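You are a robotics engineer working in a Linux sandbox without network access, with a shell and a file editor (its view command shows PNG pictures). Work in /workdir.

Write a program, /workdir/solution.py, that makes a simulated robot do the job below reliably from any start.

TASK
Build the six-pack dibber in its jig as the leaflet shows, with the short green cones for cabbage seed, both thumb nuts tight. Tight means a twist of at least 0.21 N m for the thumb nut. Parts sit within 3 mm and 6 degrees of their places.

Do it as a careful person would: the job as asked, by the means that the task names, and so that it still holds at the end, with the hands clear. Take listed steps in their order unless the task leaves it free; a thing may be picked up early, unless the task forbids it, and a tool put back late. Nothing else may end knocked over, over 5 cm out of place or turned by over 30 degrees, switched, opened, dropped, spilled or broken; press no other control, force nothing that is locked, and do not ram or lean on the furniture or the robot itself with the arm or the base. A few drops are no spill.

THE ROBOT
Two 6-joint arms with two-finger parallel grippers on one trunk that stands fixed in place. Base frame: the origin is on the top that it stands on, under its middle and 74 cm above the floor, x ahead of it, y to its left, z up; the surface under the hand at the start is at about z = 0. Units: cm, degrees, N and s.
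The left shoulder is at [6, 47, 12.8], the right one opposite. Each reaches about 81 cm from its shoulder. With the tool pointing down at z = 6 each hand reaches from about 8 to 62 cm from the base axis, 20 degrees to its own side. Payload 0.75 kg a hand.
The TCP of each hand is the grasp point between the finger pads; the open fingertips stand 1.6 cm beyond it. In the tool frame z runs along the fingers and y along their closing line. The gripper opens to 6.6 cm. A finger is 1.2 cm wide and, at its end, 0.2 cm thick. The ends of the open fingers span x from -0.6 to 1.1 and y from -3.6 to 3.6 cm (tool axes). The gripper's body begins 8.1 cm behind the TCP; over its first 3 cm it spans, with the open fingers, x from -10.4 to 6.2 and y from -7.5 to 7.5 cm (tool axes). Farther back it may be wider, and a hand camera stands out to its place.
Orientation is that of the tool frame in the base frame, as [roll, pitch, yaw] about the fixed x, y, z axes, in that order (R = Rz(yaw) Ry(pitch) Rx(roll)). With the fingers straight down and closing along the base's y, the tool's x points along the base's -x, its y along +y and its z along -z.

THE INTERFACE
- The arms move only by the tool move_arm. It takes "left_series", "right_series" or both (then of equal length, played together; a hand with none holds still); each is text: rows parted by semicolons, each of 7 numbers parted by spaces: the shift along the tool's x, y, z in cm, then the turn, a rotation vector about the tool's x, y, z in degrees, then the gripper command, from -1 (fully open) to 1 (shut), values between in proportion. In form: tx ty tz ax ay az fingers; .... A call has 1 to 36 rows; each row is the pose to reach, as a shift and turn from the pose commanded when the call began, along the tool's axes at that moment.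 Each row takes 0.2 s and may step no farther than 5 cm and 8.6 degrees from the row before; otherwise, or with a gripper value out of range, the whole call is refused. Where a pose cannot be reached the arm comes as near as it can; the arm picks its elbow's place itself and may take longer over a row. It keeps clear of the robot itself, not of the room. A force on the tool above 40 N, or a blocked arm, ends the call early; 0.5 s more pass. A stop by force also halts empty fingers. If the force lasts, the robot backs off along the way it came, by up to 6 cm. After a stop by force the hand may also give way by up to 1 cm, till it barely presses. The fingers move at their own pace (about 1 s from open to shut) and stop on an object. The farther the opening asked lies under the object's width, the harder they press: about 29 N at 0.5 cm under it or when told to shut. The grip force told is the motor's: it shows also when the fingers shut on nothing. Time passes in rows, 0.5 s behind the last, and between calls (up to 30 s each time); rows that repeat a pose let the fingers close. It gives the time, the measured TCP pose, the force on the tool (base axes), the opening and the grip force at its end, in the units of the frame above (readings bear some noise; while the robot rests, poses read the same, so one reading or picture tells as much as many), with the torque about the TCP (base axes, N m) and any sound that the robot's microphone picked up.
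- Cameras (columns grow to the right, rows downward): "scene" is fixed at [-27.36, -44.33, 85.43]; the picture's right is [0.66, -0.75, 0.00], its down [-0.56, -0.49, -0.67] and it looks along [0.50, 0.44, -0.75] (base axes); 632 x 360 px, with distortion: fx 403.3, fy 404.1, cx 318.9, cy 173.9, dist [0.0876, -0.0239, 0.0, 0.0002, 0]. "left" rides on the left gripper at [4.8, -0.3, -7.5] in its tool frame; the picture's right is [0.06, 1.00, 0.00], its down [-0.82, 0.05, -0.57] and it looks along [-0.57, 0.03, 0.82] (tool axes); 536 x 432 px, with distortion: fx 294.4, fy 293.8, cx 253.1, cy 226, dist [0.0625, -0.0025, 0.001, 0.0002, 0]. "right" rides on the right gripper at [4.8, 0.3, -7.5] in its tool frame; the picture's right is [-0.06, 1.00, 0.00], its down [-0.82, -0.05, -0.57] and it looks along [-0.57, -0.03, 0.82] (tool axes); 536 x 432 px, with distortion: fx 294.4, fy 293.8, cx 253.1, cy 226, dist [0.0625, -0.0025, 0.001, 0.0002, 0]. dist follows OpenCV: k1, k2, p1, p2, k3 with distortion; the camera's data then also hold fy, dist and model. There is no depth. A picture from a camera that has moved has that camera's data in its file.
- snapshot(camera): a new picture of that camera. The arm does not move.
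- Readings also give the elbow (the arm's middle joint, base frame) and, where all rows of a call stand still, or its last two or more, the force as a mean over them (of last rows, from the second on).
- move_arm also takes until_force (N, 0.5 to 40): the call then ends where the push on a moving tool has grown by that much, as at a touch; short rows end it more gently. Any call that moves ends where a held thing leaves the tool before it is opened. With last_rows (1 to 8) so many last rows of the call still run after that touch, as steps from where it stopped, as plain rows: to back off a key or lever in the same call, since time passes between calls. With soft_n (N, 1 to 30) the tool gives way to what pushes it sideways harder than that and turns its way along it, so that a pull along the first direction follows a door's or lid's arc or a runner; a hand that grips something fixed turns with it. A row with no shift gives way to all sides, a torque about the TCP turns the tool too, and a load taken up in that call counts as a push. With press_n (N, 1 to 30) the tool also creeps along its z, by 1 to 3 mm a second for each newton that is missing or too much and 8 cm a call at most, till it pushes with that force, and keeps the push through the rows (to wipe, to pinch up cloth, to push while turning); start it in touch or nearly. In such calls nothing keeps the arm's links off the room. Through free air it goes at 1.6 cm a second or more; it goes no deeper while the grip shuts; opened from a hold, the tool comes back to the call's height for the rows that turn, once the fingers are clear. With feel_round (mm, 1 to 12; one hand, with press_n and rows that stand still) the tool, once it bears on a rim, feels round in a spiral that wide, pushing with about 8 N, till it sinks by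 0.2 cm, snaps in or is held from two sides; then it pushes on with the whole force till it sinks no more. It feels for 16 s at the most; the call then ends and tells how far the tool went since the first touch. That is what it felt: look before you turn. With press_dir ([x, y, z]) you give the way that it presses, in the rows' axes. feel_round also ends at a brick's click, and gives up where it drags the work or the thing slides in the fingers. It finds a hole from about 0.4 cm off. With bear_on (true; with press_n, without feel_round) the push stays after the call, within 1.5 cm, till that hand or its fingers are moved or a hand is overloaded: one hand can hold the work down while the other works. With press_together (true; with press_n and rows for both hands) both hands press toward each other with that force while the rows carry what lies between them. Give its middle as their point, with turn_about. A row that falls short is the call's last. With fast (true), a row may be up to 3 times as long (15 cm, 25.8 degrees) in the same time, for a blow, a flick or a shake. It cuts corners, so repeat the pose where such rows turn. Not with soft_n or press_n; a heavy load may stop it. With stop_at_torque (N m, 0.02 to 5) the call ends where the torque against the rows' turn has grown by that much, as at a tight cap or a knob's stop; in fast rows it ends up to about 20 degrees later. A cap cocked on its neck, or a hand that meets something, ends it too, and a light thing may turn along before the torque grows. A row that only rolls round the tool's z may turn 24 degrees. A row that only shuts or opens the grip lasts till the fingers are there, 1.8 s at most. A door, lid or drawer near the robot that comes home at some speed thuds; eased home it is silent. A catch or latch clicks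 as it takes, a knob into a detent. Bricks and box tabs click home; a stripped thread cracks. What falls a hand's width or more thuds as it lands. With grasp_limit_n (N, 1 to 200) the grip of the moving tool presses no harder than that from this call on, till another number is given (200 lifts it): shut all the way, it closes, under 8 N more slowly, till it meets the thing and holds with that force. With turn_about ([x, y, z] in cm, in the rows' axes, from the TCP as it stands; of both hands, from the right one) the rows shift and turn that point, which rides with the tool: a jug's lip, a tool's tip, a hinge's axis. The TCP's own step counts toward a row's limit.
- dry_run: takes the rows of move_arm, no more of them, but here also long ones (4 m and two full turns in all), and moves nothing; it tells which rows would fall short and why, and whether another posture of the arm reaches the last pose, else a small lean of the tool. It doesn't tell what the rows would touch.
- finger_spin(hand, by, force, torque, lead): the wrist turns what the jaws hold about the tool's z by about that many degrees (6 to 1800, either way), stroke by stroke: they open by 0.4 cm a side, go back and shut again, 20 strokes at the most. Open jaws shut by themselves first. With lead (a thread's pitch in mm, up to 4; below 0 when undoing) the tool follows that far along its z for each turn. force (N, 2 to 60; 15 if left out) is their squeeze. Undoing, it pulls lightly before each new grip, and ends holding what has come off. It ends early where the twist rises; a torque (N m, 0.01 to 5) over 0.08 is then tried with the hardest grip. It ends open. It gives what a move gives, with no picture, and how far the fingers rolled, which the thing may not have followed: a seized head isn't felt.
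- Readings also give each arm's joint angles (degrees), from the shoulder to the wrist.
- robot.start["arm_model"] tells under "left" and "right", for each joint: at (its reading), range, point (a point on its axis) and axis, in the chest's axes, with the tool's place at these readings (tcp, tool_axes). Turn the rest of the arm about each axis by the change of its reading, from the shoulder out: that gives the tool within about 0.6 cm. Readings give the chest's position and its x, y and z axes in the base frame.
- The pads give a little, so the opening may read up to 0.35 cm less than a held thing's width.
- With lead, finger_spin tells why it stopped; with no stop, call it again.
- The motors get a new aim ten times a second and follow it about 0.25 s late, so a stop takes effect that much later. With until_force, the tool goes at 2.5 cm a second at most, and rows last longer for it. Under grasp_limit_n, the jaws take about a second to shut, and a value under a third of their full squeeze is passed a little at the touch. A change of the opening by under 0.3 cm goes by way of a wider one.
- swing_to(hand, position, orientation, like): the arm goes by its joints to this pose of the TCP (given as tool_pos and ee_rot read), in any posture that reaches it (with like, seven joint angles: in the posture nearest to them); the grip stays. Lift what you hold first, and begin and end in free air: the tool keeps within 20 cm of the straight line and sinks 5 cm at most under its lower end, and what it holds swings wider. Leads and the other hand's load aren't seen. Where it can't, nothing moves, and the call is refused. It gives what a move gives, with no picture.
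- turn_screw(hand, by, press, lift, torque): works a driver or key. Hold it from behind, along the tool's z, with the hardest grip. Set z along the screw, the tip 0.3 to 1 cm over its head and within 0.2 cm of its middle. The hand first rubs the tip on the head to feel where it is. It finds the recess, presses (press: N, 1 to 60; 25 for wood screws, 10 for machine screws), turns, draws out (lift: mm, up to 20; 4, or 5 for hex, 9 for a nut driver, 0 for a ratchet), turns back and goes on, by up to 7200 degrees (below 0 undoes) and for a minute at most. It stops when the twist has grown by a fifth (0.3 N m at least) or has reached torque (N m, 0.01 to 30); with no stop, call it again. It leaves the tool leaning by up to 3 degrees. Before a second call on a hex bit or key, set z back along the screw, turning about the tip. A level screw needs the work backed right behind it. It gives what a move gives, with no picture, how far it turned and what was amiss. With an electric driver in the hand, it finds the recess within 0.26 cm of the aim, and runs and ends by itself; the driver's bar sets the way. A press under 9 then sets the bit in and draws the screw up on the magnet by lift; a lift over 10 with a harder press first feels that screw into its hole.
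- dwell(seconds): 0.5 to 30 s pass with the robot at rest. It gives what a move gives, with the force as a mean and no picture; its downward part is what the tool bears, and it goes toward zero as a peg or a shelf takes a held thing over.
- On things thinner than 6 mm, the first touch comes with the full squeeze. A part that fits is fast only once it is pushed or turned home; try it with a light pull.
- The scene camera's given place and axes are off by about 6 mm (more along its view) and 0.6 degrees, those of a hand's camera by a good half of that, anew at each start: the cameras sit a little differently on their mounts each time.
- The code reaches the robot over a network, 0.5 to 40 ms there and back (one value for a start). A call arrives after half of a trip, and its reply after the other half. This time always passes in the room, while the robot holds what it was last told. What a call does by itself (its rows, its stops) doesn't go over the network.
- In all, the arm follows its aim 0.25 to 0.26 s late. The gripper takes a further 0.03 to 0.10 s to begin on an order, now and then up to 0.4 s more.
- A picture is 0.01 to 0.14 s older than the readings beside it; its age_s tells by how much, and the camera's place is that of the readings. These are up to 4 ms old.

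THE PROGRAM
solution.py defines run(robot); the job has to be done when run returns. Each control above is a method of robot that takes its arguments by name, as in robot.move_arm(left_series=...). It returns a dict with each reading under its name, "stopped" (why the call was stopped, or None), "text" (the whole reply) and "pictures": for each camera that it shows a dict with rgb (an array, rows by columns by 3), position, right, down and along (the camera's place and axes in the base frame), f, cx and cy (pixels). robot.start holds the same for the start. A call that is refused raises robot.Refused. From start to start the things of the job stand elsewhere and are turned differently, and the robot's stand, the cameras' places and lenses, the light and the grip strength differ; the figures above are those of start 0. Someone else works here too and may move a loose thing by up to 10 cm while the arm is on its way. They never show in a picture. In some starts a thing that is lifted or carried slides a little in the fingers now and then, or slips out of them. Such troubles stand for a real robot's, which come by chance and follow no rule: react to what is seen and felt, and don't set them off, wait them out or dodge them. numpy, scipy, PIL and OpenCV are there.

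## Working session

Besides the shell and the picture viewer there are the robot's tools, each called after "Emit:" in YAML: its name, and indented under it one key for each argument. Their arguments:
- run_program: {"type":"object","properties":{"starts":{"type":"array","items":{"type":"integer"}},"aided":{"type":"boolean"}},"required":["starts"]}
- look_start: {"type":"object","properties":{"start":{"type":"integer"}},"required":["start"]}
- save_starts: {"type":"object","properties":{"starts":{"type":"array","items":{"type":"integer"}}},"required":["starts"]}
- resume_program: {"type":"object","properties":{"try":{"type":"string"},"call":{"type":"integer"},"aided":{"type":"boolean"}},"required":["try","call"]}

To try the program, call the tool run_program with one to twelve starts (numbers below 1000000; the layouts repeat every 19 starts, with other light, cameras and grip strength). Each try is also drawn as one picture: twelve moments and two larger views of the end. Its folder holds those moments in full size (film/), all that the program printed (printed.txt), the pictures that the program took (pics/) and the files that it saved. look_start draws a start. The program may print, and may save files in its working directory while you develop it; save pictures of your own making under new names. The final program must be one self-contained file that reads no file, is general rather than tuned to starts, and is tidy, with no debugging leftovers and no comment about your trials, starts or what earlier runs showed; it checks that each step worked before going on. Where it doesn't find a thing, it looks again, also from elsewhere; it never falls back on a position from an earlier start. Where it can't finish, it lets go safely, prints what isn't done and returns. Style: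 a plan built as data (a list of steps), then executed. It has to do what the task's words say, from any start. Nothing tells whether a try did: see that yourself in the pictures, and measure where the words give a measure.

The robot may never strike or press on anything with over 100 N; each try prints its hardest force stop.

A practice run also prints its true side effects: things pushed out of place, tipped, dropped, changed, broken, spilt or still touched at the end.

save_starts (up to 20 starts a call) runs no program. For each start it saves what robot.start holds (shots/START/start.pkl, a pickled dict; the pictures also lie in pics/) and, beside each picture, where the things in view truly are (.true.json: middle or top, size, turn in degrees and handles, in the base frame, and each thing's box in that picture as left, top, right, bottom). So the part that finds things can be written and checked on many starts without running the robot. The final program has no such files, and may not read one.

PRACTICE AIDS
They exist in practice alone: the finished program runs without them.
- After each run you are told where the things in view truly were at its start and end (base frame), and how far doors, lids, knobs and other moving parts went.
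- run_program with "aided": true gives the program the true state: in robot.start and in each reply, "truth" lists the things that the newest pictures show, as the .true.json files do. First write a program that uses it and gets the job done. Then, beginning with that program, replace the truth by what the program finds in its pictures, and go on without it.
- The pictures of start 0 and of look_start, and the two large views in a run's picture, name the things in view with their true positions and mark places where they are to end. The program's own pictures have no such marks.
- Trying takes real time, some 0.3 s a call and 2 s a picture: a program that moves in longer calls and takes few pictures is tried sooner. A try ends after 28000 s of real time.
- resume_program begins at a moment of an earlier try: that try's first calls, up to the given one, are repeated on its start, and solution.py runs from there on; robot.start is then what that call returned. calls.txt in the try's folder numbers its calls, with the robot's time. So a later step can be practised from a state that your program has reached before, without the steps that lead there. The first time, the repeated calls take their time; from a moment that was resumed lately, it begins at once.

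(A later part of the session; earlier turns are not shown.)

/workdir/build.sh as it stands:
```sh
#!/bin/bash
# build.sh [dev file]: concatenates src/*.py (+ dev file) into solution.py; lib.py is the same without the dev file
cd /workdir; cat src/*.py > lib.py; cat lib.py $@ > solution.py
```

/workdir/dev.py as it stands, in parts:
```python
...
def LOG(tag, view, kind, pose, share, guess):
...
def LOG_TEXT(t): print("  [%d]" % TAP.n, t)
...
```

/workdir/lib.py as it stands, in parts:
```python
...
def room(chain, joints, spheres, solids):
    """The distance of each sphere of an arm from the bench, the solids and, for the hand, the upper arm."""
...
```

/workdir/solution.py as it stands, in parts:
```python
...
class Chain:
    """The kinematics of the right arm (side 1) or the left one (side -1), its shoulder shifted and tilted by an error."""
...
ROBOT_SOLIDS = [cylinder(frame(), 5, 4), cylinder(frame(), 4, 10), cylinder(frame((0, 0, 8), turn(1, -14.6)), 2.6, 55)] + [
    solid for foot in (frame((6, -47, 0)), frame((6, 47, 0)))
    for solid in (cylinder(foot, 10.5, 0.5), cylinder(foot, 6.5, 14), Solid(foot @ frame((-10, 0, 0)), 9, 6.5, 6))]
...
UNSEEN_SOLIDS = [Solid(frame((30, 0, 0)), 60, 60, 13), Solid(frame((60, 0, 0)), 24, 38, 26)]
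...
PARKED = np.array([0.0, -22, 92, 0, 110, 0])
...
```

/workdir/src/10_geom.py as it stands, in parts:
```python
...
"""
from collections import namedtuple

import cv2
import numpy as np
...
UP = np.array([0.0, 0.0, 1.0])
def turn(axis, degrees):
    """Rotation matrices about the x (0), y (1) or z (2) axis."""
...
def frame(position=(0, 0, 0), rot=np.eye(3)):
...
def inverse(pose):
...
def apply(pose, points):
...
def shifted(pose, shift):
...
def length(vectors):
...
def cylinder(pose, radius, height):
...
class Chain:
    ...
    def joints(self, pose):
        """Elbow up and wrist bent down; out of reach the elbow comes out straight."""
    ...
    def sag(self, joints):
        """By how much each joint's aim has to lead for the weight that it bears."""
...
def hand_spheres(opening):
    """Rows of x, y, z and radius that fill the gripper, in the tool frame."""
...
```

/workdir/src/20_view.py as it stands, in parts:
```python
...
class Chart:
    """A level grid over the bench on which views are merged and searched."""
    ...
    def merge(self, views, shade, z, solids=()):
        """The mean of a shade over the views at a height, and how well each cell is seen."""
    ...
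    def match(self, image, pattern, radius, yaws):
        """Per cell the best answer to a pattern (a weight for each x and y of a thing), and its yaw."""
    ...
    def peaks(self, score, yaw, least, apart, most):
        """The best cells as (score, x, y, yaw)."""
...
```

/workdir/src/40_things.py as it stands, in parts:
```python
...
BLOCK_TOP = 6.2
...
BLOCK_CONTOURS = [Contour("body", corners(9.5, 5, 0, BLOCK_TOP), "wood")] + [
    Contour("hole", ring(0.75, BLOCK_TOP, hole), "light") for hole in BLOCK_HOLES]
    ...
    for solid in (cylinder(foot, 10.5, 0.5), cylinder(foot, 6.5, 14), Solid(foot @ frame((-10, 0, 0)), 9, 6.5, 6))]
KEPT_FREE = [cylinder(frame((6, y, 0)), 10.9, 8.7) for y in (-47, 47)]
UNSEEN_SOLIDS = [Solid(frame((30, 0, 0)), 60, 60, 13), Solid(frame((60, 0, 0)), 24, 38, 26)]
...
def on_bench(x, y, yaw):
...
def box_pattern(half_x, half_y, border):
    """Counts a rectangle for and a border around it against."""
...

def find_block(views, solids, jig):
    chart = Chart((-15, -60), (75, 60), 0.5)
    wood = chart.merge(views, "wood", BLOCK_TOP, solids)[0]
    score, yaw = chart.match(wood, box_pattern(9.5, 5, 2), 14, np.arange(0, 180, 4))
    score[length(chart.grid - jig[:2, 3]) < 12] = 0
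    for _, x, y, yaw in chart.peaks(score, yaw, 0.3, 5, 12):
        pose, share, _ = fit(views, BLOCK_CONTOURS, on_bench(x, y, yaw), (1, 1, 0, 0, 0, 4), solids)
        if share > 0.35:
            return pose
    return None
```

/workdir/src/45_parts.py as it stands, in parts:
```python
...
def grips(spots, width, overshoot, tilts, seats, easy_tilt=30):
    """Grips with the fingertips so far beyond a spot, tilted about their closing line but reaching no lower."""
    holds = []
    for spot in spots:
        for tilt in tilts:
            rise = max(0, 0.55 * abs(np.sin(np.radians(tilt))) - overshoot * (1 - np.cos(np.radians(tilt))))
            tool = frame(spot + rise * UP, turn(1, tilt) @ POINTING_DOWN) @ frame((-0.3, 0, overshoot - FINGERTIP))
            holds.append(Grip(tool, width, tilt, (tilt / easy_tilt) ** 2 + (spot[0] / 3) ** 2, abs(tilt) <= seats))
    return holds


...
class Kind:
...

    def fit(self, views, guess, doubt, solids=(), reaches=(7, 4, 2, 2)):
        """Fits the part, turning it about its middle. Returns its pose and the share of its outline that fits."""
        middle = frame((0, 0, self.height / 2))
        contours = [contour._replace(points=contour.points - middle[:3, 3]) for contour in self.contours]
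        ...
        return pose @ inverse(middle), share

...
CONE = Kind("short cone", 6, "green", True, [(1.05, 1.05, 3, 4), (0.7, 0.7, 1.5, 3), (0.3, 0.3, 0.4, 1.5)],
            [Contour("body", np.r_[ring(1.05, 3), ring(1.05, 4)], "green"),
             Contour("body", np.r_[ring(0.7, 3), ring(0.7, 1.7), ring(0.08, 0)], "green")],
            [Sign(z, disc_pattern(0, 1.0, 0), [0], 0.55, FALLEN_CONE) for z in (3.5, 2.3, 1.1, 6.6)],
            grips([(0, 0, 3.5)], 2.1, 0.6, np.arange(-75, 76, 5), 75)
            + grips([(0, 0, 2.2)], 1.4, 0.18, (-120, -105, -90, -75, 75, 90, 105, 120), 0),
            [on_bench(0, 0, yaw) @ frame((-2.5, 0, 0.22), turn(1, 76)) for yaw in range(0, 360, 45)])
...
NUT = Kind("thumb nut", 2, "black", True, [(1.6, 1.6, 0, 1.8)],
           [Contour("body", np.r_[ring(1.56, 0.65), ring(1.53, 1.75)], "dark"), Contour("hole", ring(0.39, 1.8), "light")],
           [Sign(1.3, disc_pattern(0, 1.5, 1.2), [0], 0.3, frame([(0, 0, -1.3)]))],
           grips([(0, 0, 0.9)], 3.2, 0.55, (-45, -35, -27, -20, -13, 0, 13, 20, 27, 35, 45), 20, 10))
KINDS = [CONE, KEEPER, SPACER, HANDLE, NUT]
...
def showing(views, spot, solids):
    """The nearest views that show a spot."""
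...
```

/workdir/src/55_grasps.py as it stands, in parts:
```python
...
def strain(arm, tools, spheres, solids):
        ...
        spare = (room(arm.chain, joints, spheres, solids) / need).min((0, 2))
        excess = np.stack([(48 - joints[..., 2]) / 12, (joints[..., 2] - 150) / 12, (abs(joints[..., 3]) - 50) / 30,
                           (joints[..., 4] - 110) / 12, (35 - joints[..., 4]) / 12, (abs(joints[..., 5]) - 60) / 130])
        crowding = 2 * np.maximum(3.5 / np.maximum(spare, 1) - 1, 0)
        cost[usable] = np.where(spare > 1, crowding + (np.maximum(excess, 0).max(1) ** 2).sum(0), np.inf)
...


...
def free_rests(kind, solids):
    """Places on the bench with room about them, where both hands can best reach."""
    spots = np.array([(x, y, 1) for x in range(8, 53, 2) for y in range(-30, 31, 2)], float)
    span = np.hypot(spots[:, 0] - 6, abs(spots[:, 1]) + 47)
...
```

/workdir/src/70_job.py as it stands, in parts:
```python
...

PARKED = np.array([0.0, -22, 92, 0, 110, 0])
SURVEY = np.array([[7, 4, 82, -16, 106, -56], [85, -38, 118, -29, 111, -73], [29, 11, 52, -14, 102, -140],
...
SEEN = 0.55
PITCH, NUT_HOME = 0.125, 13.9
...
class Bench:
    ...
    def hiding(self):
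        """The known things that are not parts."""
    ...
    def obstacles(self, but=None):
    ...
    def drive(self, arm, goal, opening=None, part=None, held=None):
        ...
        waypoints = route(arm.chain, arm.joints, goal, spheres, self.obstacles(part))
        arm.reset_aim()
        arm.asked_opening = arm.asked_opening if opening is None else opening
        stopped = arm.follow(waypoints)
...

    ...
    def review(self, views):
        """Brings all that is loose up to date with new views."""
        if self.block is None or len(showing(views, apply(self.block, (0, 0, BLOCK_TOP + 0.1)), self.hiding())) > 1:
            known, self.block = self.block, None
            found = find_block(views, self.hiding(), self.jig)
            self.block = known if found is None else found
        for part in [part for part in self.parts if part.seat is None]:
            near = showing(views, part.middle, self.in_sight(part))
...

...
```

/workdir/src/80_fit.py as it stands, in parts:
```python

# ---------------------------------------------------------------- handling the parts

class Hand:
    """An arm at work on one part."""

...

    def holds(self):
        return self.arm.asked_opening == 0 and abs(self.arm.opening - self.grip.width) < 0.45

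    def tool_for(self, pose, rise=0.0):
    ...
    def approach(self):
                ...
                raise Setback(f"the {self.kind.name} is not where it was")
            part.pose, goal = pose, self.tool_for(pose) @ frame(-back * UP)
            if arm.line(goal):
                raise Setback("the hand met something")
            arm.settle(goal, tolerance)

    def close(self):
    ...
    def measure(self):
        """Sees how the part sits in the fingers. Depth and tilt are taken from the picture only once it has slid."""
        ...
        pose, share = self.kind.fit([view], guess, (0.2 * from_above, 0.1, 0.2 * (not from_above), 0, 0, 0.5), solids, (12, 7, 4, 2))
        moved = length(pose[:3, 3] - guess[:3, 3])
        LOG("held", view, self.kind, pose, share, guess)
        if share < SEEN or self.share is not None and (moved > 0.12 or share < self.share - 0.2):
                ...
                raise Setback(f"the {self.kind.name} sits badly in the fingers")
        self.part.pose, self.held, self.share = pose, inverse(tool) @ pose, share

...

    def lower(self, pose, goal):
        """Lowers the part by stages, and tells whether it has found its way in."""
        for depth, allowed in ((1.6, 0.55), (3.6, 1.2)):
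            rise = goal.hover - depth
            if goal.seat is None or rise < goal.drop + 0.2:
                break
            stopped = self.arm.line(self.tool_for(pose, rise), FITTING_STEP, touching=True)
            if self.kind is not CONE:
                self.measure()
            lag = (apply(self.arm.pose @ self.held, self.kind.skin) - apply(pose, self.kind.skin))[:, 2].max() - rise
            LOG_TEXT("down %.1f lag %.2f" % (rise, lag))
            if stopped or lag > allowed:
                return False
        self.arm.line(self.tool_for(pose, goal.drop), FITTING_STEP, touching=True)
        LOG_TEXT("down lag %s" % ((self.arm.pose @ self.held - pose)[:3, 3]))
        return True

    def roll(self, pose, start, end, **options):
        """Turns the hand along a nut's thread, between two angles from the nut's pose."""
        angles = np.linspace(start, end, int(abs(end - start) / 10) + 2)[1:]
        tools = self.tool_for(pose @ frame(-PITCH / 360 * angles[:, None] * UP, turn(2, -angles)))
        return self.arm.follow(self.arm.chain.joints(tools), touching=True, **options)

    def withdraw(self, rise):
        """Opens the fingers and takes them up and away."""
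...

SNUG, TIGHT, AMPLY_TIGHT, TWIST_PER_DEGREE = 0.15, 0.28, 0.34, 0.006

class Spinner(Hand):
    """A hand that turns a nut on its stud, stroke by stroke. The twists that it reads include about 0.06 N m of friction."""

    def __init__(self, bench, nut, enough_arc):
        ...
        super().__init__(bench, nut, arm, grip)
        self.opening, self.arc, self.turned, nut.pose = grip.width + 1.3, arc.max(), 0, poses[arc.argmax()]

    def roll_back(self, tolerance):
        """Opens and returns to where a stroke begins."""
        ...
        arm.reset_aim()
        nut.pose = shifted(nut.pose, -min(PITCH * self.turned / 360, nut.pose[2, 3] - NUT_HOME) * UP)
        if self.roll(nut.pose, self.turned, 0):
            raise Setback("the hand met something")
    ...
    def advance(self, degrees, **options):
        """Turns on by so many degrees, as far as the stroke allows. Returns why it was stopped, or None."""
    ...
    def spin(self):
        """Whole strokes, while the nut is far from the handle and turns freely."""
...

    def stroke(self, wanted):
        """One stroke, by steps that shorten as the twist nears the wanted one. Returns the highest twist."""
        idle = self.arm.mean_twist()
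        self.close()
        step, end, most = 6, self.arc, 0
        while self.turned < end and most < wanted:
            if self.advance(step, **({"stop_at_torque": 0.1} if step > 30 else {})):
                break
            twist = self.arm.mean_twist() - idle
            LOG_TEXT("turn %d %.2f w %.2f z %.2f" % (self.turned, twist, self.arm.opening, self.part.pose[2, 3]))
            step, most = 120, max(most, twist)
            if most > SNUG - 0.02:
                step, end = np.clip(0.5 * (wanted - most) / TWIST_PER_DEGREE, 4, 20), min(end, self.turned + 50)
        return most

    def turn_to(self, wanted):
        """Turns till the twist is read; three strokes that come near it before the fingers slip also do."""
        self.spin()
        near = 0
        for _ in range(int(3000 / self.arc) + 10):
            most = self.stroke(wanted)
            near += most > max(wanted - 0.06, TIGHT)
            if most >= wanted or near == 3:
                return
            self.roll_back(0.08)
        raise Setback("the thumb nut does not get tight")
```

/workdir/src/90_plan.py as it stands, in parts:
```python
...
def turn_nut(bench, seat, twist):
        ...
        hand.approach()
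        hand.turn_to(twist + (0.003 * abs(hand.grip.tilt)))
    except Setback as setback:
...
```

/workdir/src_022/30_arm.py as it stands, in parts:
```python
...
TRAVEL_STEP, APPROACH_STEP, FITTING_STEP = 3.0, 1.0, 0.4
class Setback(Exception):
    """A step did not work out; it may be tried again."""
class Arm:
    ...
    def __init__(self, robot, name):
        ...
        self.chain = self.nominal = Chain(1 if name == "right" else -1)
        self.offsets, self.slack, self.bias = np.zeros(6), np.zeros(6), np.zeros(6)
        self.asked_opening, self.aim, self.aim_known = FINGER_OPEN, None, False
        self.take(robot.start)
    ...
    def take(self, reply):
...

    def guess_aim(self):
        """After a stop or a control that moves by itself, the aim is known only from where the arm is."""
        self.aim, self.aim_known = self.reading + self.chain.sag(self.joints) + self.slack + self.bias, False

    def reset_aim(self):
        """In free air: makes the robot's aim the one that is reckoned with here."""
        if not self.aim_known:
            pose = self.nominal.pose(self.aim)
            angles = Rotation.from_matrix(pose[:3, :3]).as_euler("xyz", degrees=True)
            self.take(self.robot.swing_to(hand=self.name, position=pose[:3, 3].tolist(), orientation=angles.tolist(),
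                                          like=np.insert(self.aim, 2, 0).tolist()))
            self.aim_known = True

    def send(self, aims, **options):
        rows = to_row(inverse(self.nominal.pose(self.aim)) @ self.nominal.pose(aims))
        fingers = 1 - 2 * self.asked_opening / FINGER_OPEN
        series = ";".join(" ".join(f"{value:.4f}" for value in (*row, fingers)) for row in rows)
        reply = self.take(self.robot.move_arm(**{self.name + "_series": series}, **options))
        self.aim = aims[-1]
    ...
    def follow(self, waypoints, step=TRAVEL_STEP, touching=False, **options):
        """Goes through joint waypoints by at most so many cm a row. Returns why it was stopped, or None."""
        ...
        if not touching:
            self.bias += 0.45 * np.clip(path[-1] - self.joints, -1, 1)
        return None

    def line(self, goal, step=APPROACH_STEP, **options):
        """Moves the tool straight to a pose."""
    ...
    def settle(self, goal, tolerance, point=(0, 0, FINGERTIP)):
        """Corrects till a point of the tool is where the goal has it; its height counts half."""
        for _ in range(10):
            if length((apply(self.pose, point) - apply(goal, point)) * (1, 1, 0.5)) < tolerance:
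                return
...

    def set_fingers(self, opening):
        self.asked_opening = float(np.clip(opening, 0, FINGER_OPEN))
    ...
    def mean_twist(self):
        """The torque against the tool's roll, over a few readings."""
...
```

```bash
cd /workdir && for s in 20 23 33; do echo == $s; grep -n "turn \|thumb nut \[.*cost\|stopped in" runs/023_start$s/printed.txt | tail -n +3 | awk '{ if ($0 ~ /cost/) {printf "\n%s %s %s tilt %s seat %s: ", $1,$8,$9,$10,$14} else if ($0 ~ /stopped/) printf " STOP"; else printf " %s:%s(%s)", $4,$5,$7 }'; echo; done
```

```text
== 20

273:[792] 0 right tilt tilt seat seat:  6:0.08(3.00) 126:0.07(3.00) 246:0.05(3.00) 315:0.04(3.00) 6:0.10(3.07) 126:0.09(3.07) 246:0.07(3.07) 315:0.06(3.07) 6:0.10(3.00) 126:0.07(3.00) 246:0.07(3.00) 315:0.14(3.00) 6:0.13(3.07) STOP 6:0.17(3.04)
294:[913] left tilt tilt 0 seat 1:  6:0.04(3.00) 126:0.07(3.00) 246:0.09(3.00) 330:0.08(3.00) 6:0.08(3.00) 126:0.07(3.00) 246:0.08(3.00) 330:0.11(3.00) 6:0.07(3.00) 126:0.07(3.00) 246:0.13(3.00) 250:0.13(3.00) 254:0.12(3.00) 258:0.12(3.00) 262:0.11(3.00) 266:0.13(3.00) 270:0.11(3.00) 274:0.14(3.00) 278:0.13(3.00) 282:0.14(3.00) 286:0.14(3.00) 290:0.14(3.00) 294:0.13(3.00) 298:0.14(3.00) 6:0.14(3.04) 10:0.16(3.04)
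325:[1069] 0 left tilt tilt seat seat:  6:0.11(3.04) 75:0.18(3.00) 6:0.10(3.10) STOP 6:0.15(3.04) 22:0.16(3.04) 36:0.18(3.04) 50:0.20(3.04) 61:0.22(3.04) 6:0.24(3.04) 14:0.21(3.04) 23:0.21(3.04) 31:0.24(3.04) 39:0.27(3.04) 45:0.25(3.04) 51:0.29(3.04) 56:0.28(3.04) 6:0.29(3.07) 10:0.33(3.07) 14:0.40(3.07)
348:[1199] ] 0 tilt right seat 60.0:  6:0.14(3.04) 22:0.44(3.07)
353:[1219] 0 left tilt tilt seat seat:  6:0.35(3.07)
== 23

126:[406] right tilt tilt -27 seat None: 
133:[423] left tilt tilt -13 seat 1: 
142:[449] 0 right tilt tilt seat seat:  6:0.07(3.00) 126:0.06(3.00) 246:0.05(3.00) 330:0.04(3.00) 6:0.01(3.00) 126:0.02(3.00) 246:0.03(3.00) 330:0.02(3.00) 6:0.05(3.00) 126:0.06(3.00) 246:0.08(3.00) STOP
164:[580] ] 0 tilt right seat 90.0:  6:0.13(3.07) 10:0.15(3.07) 14:0.13(3.07) 18:0.19(3.07)
171:[613] left tilt tilt -13 seat 1:  STOP 6:0.03(3.00) 126:0.09(3.00) 135:0.09(3.00) 6:0.11(3.07) 126:0.10(3.07) 135:0.16(3.07) 6:0.07(3.00) 126:0.09(3.00) 135:0.04(3.00) 6:0.07(3.07) 126:0.09(3.07) 135:0.12(3.07) 6:0.05(3.03) 126:0.16(3.03) 130:0.17(3.03) 134:0.13(3.03) 135:0.10(3.03) 6:0.15(3.03) 10:0.10(3.03) 14:0.15(3.03) 18:0.18(3.00) 22:0.18(3.00) 26:0.16(3.00) 30:0.19(3.00)
208:[816] left tilt tilt -13 seat 1:  6:0.05(3.07) STOP 6:0.13(3.00) 26:0.20(3.00) 41:0.20(3.00) 56:0.21(3.00) 6:0.14(3.03) 26:0.20(3.03) 40:0.25(3.03) 51:0.23(3.03) 62:0.23(3.03) 6:0.18(3.03) 22:0.24(3.03) 34:0.32(3.03) 39:0.32(3.03) 43:0.29(3.03) 48:0.36(3.03) 52:0.35(3.03) 56:0.39(3.03)
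230:[924] ] 0 tilt right seat 60.0:  6:0.32(3.07) 10:0.25(3.07) 14:0.15(3.03) 18:0.20(3.00) 22:0.41(3.00)
238:[957] left tilt tilt -13 seat 1:  6:0.28(3.00) 14:0.38(3.00)
== 33

151:[417] 0 right tilt tilt seat seat:  6:0.06(3.03) 126:0.06(3.03) 246:0.07(3.03) 330:0.05(3.03) 6:0.11(3.03) 126:0.09(3.01) 246:0.07(3.01) 330:0.07(3.01) 6:0.06(3.03) 126:0.04(3.01) STOP 6:0.14(3.01) 10:0.18(3.01)
170:[524] 0 left tilt tilt seat seat:  6:0.08(3.08) 126:0.08(3.08) 246:0.07(3.08) 315:0.07(3.08) 6:0.06(3.03) 126:0.10(3.03) 246:0.11(3.01) 315:0.13(3.01) 6:0.11(3.08) STOP 6:0.10(3.08) STOP 6:0.20(3.08)
189:[638] 0 left tilt tilt seat seat:  6:0.19(3.06) 18:0.20(3.06) 30:0.24(3.06) 38:0.24(3.06) 47:0.24(3.08) 55:0.25(3.08) 60:0.25(3.08) 6:0.23(3.08) 15:0.27(3.08) 21:0.23(3.08) 27:0.24(3.08) 33:0.26(3.08) 39:0.27(3.08) 45:0.29(3.08) 49:0.25(3.08) 53:0.21(3.08) 57:0.20(3.08) 6:0.04(3.03) STOP 6:0.21(3.04) 16:0.27(2.99) 22:0.29(2.99) 26:0.35(3.01)
215:[762] ] 0 tilt right seat 60.0:  6:0.57(3.04)
219:[779] 0 right tilt tilt seat seat:  6:0.17(3.03) 19:0.62(3.04)
```

```bash
cd /workdir && cp -r src src_023 && cat > ed.py <<'E'
def sub(f,a,b,n=1):
    s=open('/workdir/src/'+f).read(); assert s.count(a)==n,(f,s.count(a),a); open('/workdir/src/'+f,'w').write(s.replace(a,b))
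def between(f,a,b,new):
    s=open('/workdir/src/'+f).read(); assert s.count(a)==1,(f,s.count(a),a); i=s.index(a); j=s.index(b,i+len(a)) if b else len(s); open('/workdir/src/'+f,'w').write(s[:i]+new+s[j:])
E
cat > e1.py <<'E'
from ed import *
between('30_arm.py','    def guess_aim(self):','    def send(','''    def guess_aim(self):
        """After a stop the aim is known only from where the arm is."""
        self.aim, self.aim_known = self.reading + self.chain.sag(self.joints) + self.slack, False
        self.bias = np.zeros(6)

    def reset_aim(self):
        """In free air: makes the robot's aim the one that is reckoned with here, once the two have drifted apart."""
        if self.aim_known and abs(self.bias).max() < 1.2:
            return
        self.guess_aim()
        pose = self.nominal.pose(self.aim)
        angles = Rotation.from_matrix(pose[:3, :3]).as_euler("xyz", degrees=True)
        with suppress(self.robot.Refused):
            self.take(self.robot.swing_to(hand=self.name, position=pose[:3, 3].tolist(), orientation=angles.tolist(),
                                          like=np.insert(self.aim, 2, 0).tolist()))
            self.aim_known = True

''')
sub('10_geom.py','from collections import namedtuple\n','from collections import namedtuple\nfrom contextlib import suppress\n')
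sub('30_arm.py','''        self.offsets, self.slack, self.bias = np.zeros(6), np.zeros(6), np.zeros(6)
''','''        self.offsets, self.slack, self.bias = np.zeros((3, 6))
''')
sub('30_arm.py','''            self.bias += 0.45 * np.clip(path[-1] - self.joints, -1, 1)
''','''            error = path[-1] - self.joints
            self.bias = np.clip(self.bias + 0.45 * error / max(abs(error).max(), 1), -2, 2)
''')
between('30_arm.py','        for _ in range(10):\n            if length((apply','    def set_fingers','''        for tries in range(10):
            miss = length((apply(self.pose, point) - apply(goal, point)) * (1, 1, 0.5))
            if miss < tolerance * 1.08 ** tries:
                return
            if tries > 1 and miss > 1 or self.line(goal):
                raise Setback("the hand does not get to its place")

''')
sub('70_job.py','PARKED = np.array([0.0, -22, 92, 0, 110, 0])','PARKED = np.array([0.0, -22, 95, 0, 102, 0])')
# elbow cost
sub('55_grasps.py','''        excess = np.stack([(48 - joints[..., 2]) / 12, (joints[..., 2] - 150) / 12, (abs(joints[..., 3]) - 50) / 30,
                           (joints[..., 4] - 110) / 12, (35 - joints[..., 4]) / 12, (abs(joints[..., 5]) - 60) / 130])
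''','''        elbow, roll, bend, spin = np.moveaxis(joints[..., 2:] - (max(arm.offsets[2], 0), 0, 0, 0), -1, 0)
        excess = np.stack([(48 - elbow) / 12, (39 - elbow) / 4, (elbow - 150) / 12, (abs(roll) - 50) / 30,
                           (bend - 110) / 12, (35 - bend) / 12, (abs(spin) - 60) / 130])
''')
sub('55_grasps.py','for x in range(8, 53, 2)','for x in range(14, 53, 2)')
sub('45_parts.py','(tilt / easy_tilt) ** 2 + (spot[0] / 3) ** 2','(tilt / easy_tilt) ** 2 + (spot[0] / 2.2) ** 2')
sub('45_parts.py','grips([(0, 0, 2.2)], 1.4','grips([(0, 0, 1.9)], 1.4')
sub('45_parts.py','grips([(0, 0, 0.9)], 3.2, 0.55,','grips([(0, 0, 1.2)], 3.2, 0.55,')
sub('40_things.py','KEPT_FREE = [cylinder(frame((6, y, 0)), 10.9, 8.7) for y in (-47, 47)]','KEPT_FREE = [cylinder(frame(), 5.2, 12)] + [cylinder(frame((6, y, 0)), 11.2, 8.7) for y in (-47, 47)]')
between('40_things.py','def find_block(',None,'''def find_block(views, solids, jig, known=None):
    """The pose of the block with the long cones. It takes good views to overrule a known pose."""
    if known is not None and fit(views, BLOCK_CONTOURS, known, (0.1, 0.1, 0, 0, 0, 1), solids)[1] > 0.3:
        return known
    chart = Chart((-15, -60), (75, 60), 0.5)
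    wood = chart.merge(views, "wood", BLOCK_TOP, solids)[0]
    score, yaw = chart.match(wood, box_pattern(9.5, 5, 2), 14, np.arange(0, 180, 4))
    score[length(chart.grid - jig[:2, 3]) < 12] = 0
    for _, x, y, yaw in chart.peaks(score, yaw, 0.3, 5, 12):
        pose, share, _ = fit(views, BLOCK_CONTOURS, on_bench(x, y, yaw), (1, 1, 0, 0, 0, 4), solids)
        if share > (0.35 if known is None else 0.6):
            return pose
    return known
''')
between('70_job.py','        if self.block is None or len(showing(','        for part in [part for part in self.parts if part.seat is None]:','''        known, self.block = self.block, None
        self.block = find_block(views, self.hiding(), self.jig, known)
''')
# hand
sub('80_fit.py','''        return self.arm.asked_opening == 0 and abs(self.arm.opening - self.grip.width) < 0.45
''','''        return self.arm.asked_opening == 0 and any(abs(self.arm.opening - grip.width) < 0.45 for grip in self.kind.grips)
''')
sub('80_fit.py','''            part.pose, goal = pose, self.tool_for(pose) @ frame(-back * UP)
''','''            part.pose, goal = pose, self.tool_for(pose) @ frame(-back * UP)
            if room(arm.chain, arm.chain.joints(goal), hand_spheres(self.opening), self.bench.obstacles(part)).min() < -0.1:
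                raise Setback(f"there is no room for the hand at the {self.kind.name}")
''')
between('80_fit.py','        moved = length(pose[:3, 3] - guess[:3, 3])\n','        self.part.pose, self.held, self.share =','''        moved = self.share is not None and length(pose[:3, 3] - guess[:3, 3]) > 0.12
        LOG("held", view, self.kind, pose, share, guess)
        if moved or share < max(SEEN, (self.share or 0) - 0.2):
            slid, better = max((self.kind.fit([view], self.kind.tilted(shifted(guess, -fall * UP), tilt),
                                              (0.3, 0.1, 0.3, 1, 5, 1), solids, (16, 10, 6, 3, 2))
                                for fall in (0, 0.5) for tilt in (0, -10, 10)), key=lambda result: result[1])
            LOG("slid", view, self.kind, slid, better, guess)
            if moved or better > max(share + 0.12, SEEN):
                pose, share = slid, 0 if self.kind is NUT else better
            if share < 0.35:
                raise Setback(f"the {self.kind.name} sits badly in the fingers")
''')
sub('45_parts.py','''    def fit(self, views, guess, doubt, solids=(), reaches=(7, 4, 2, 2)):
        """Fits the part, turning''','''    def tilted(self, pose, degrees):
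        middle = frame((0, 0, self.height / 2))
        return pose @ middle @ frame(rot=turn(1, degrees)) @ inverse(middle)

    def fit(self, views, guess, doubt, solids=(), reaches=(7, 4, 2, 2)):
        """Fits the part, turning''')
between('80_fit.py','    def lower(self, pose, goal):','    def withdraw(','''    def lower(self, pose, goal):
        """Lowers the part by stages, as far as it goes. Tells whether it has found its way in."""
        rises = [goal.drop]
        if goal.seat is not None and goal.hover - PROBE > goal.drop:
            rises = np.linspace(goal.hover - PROBE, goal.drop, int((goal.hover - PROBE - goal.drop) / 2.5) + 2)
        for rise in rises:
            probing = rise == rises[0] > goal.drop
            stopped = self.arm.line(self.tool_for(pose, rise), FITTING_STEP, touching=True)
            if probing and self.kind is not CONE:
                self.measure()
            lag = (apply(self.arm.pose @ self.held, self.kind.skin) - apply(pose, self.kind.skin))[:, 2].max() - rise
            LOG_TEXT("down %.1f lag %.2f" % (rise, lag))
            if stopped or lag > (0.55 if probing else 1.2):
                return not probing
        return True

    def roll(self, pose, start, end, lift=0.0, **options):
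        """Turns the hand along a nut's thread, or so much above it, between two angles from the nut's pose."""
        angles = np.linspace(start, end, int(abs(end - start) / 10) + 2)[1:]
        rises = lift * (angles != end) - PITCH * angles / 360
        tools = self.tool_for(pose @ frame(rises[:, None] * UP, turn(2, -angles)))
        return self.arm.follow(self.arm.chain.joints(tools), touching=True, **options)

''')
sub('80_fit.py','class Hand:','PROBE = 1.6\n\n\nclass Hand:')
sub('80_fit.py','# ---------------------------------------------------------------- handling the parts\n\n','# ---------------------------------------------------------------- handling the parts\n\n')
sub('80_fit.py','SNUG, TIGHT, AMPLY_TIGHT, TWIST_PER_DEGREE = 0.15, 0.28, 0.34, 0.006','SNUG, TIGHT, AMPLY_TIGHT, TWIST_PER_DEGREE = 0.17, 0.33, 0.41, 0.006')
sub('80_fit.py','The twists that it reads include about 0.06 N m of friction.','The twists that it reads include up to 0.1 N m of friction.')
sub('80_fit.py','''        self.opening, self.arc, self.turned, nut.pose = grip.width + 1.3, arc.max(), 0, poses[arc.argmax()]
''','''        self.opening, self.arc, nut.pose = grip.width + 1.3, arc.max(), poses[arc.argmax()]
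        self.turned, self.step = 0, 6
''')
sub('80_fit.py','''        arm.reset_aim()
        nut.pose = shifted(nut.pose, -min''','''        nut.pose = shifted(nut.pose, -min''')
sub('80_fit.py','if self.roll(nut.pose, self.turned, 0):','if self.roll(nut.pose, self.turned, 0, lift=0.25):')
between('80_fit.py','    def stroke(self, wanted):',None,'''    def stroke(self, wanted):
        """One stroke, by steps that grow while the nut runs free and shorten near the wanted twist. Returns the most."""
        idle = self.arm.mean_twist()
        self.close()
        end, most = self.arc, 0
        while self.turned < end and most < wanted:
            if self.advance(self.step, **({"stop_at_torque": 0.1} if self.step > 30 else {})):
                self.step = 6
                break
            twist = self.arm.mean_twist() - idle
            LOG_TEXT("turn %d %.2f w %.2f z %.2f idle %.2f" % (self.turned, twist, self.arm.opening, self.part.pose[2, 3], idle))
            most = max(most, twist)
            if most < SNUG - 0.02:
                self.step = min(2.5 * self.step, 120)
            else:
                longest = 1.4 * self.step if self.step < 15 else 10
                self.step, end = np.clip(0.5 * (wanted - most) / TWIST_PER_DEGREE, 5, longest), min(end, self.turned + 60)
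        return most

    def turn_to(self, wanted):
        """Turns till the twist is read; three strokes that get the nut tight before the fingers slip also do."""
        self.spin()
        tight = 0
        for _ in range(int(3000 / self.arc) + 10):
            most = self.stroke(wanted)
            tight += most > TIGHT
            if most >= wanted or tight == 3:
                return
            self.step = self.step if most < SNUG - 0.02 else 6
            self.roll_back(0.08)
        raise Setback("the thumb nut does not get tight")
''')
sub('90_plan.py','hand.turn_to(twist + (0.003 * abs(hand.grip.tilt)))','hand.turn_to(twist + 0.002 * abs(hand.grip.tilt))')
E
python3 e1.py && cat t43.py
```

```text
from off import *
import time
for r in sys.argv[1:]:
    b,S=load(r); k=int(r.split('start')[1]); V=[s for s in S if s[0]=='review'][0][1]
    t=time.time(); b.jig,m=calibrate(b.arms,b.plate_traces,b.jig); b.parts=[]; b.block=None; b.review(V); print(r,'miss %.3f'%m,'%.1fs'%(time.time()-t))
    T=truth(k)
    for p in b.parts:
        t=min(T,key=lambda t:length(np.array(t['centre'])-p.middle)); e=p.middle-t['centre']
        if length(e)>.55 or abs(lean(p.pose)-t.get('tilt',0))>6 or p.kind.name not in t['name']: print('   ',p.kind.name,t['name'],e,lean(p.pose),t.get('tilt'))
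    t0=time.time(); P=b.viewpoints(b.arms[0],apply(b.jig,(0,0,5.7))[None],(21,27)); mid=apply(b.jig,(0,0,5.7))
    sl=angle_between((b.arms[0].chain.pose(P)@b.arms[0].mount)[:,:3,3]-mid,UP); print('   parts',len(b.parts),'viewpoints',len(P),np.percentile(sl,(0,10,50)),'%.1fs'%(time.time()-t0))
    c=plan_carry(b.arms,b.loose(CONE)[:],b.free_seats(CONE),b.obstacles,lambda:free_rests(CONE,b.obstacles()),0)
    for p in b.loose(CONE):
        if lean(p.pose)>1:
            c=plan_carry(b.arms,[p],b.free_seats(CONE),b.obstacles,lambda:free_rests(CONE,b.obstacles()),0); print('   lying',p.middle,c.cost,c.grip.tilt,c.grip.width,c.goal.seat)
```

```bash
cd /workdir && timeout 550 python3 t43.py 023_start20 023_start23 023_start32 023_start33 022_start2 022_start4 && ./build.sh dev.py r.py x8.py && python3 -c "
from off import *
c=Chain(1); print(c.pose(PARKED)); print(room(c,PARKED,hand_spheres(6.6),UNSEEN_SOLIDS+ROBOT_SOLIDS).min())" && python3 -m pyflakes solution.py 2>/dev/null | head
```

```text
  [0] parts leaflet True block [27.48 22.09] [('short ', 13.1, 12.5, 1.9, 0), ('short ', 37.0, 29.6, 2.0, 0), ('short ', 41.6, 11.5, 2.0, 0), ('short ', 21.9, 10.7, 1.9, 0), ('short ', 35.9, 20.5, 1.6, 37), ('short ', 33.3, -17.0, 1.9, 76), ('keeper', 47.4, -29.3, 0.6, 0), ('spacer', 12.5, -15.3, 1.9, 0), ('spacer', 17.4, -2.3, 2.0, 0), ('handle', 37.6, -33.0, 1.0, 0), ('thumb ', 28.6, -42.9, 0.9, 0), ('thumb ', 38.4, 22.2, 0.9, 0)]
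023_start20 miss 0.154 8.5s
    short cone short cone [-0.63  0.2  -0.05] 0.0 0
    thumb nut thumb nut [-0.54  0.23 -0.01] 0.0 0
   parts 12 viewpoints 752 [ 0.98 14.31 29.94] 0.2s
   lying [35.93 20.46  1.59] 0.11161812733261443 -10 2.1 3
   lying [ 33.27 -17.02   1.89] 14.923869896758244 -75 1.4 None
  [0] parts leaflet True block [39.3  21.38] [('short ', 50.7, -8.6, 1.9, 0), ('short ', 34.9, 13.7, 2.0, 0), ('short ', 22.3, 22.6, 2.0, 0), ('short ', 50.3, 3.6, 1.9, 0), ('short ', 34.6, 37.7, 2.0, 0), ('short ', 39.6, 36.1, 1.9, 0), ('keeper', 12.8, -17.1, 0.6, 0), ('spacer', 33.6, -23.4, 1.9, 0), ('spacer', 61.4, -29.5, 2.0, 0), ('handle', 30.3, -40.0, 1.0, 0), ('thumb ', 26.8, -6.8, 0.9, 0), ('thumb ', 50.9, -1.3, 0.9, 0)]
023_start23 miss 0.153 7.4s
    short cone short cone [-0.54  0.17 -0.  ] 0.0 0
    short cone short cone [-0.51  0.23 -0.07] 0.0 0
   parts 12 viewpoints 651 [ 3.65 16.25 32.53] 0.1s
  [0] parts leaflet True block [38.3  32.37] [('short ', 50.0, 14.8, 1.9, 0), ('short ', 31.8, 0.9, 1.9, 0), ('short ', 28.4, 27.9, 2.0, 0), ('short ', 52.2, 25.7, 1.9, 0), ('short ', 26.8, 40.2, 1.9, 0), ('short ', 38.5, 44.4, 1.9, 0), ('keeper', 30.3, -25.5, 0.6, 0), ('spacer', 50.5, -3.2, 1.9, 0), ('spacer', 18.2, -23.0, 2.0, 0), ('handle', 56.1, -30.7, 1.0, 0), ('thumb ', 15.2, -1.4, 0.9, 0), ('thumb ', 50.4, 10.5, 0.9, 0)]
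023_start32 miss 0.196 7.8s
    short cone short cone [ 0.34  0.42 -0.13] 0.0 0
    keeper plate keeper plate [0.45 0.37 0.01] 0.0 0
   parts 12 viewpoints 1066 [ 0.67 12.65 29.56] 0.2s
  [0] parts leaflet True block [22.75 21.99] [('short ', 10.4, 21.8, 1.9, 0), ('short ', 13.9, 14.3, 1.9, 0), ('short ', 30.1, 11.5, 1.9, 0), ('short ', 16.9, 34.1, 1.9, 0), ('short ', 16.6, 5.6, 1.9, 0), ('short ', 31.0, 28.5, 2.0, 0), ('keeper', 12.0, -31.3, 0.6, 0), ('spacer', 34.2, -23.3, 1.9, 0), ('spacer', 45.7, -28.0, 1.9, 0), ('handle', 28.2, -30.9, 1.0, 0), ('thumb ', 36.0, -15.8, 0.8, 0), ('thumb ', 5.2, -11.2, 0.9, 0)]
023_start33 miss 0.123 7.3s
    short cone short cone [-3.85  7.49 -0.07] 0.0 0
   parts 12 viewpoints 763 [ 1.74 12.99 28.87] 0.2s
  [0] parts leaflet True block [28.23 16.93] [('short ', 37.9, 8.5, 1.9, 0), ('short ', 15.3, 6.4, 1.9, 0), ('short ', 42.6, -5.7, 1.9, 0), ('short ', 20.1, -6.9, 1.9, 0), ('short ', 34.4, 28.7, 1.9, 0), ('short ', 26.1, 4.4, 1.3, 51), ('keeper', 22.2, -41.6, 0.5, 0), ('spacer', 28.0, -28.7, 1.9, 0), ('spacer', 11.7, -21.4, 2.0, 0), ('handle', 37.2, -48.2, 1.0, 0), ('thumb ', 19.0, 1.9, 0.9, 0), ('thumb ', 21.3, -25.0, 0.9, 0)]
022_start2 miss 0.153 7.5s
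    spacer thumb nut [ 7.15 -3.75  1.02] 0.0 0
   parts 12 viewpoints 445 [ 3.19 18.53 31.14] 0.1s
   lying [26.08  4.36  1.28] 2.25 45 2.1 0
  [0] parts leaflet True block [39.27 21.31] [('short ', 34.6, 37.6, 2.0, 0), ('short ', 50.2, 3.5, 1.9, 0), ('short ', 22.3, 22.5, 2.0, 0), ('short ', 50.6, -8.7, 1.9, 0), ('short ', 34.9, 13.7, 1.9, 0), ('short ', 39.6, 36.1, 2.0, 0), ('keeper', 12.7, -17.1, 0.6, 0), ('spacer', 33.5, -23.5, 1.9, 0), ('spacer', 61.3, -29.6, 1.9, 0), ('handle', 30.2, -40.1, 1.0, 0), ('thumb ', 50.9, -1.4, 0.9, 0), ('thumb ', 26.7, -6.8, 0.9, 0)]
022_start4 miss 0.155 8.2s
   parts 12 viewpoints 604 [ 4.76 19.   32.68] 0.1s
[[ -1.     0.     0.09  30.76]
 [  0.     1.     0.   -47.  ]
 [ -0.09   0.    -1.    31.73]
 [  0.     0.     0.     1.  ]]
8.4491657449891
```

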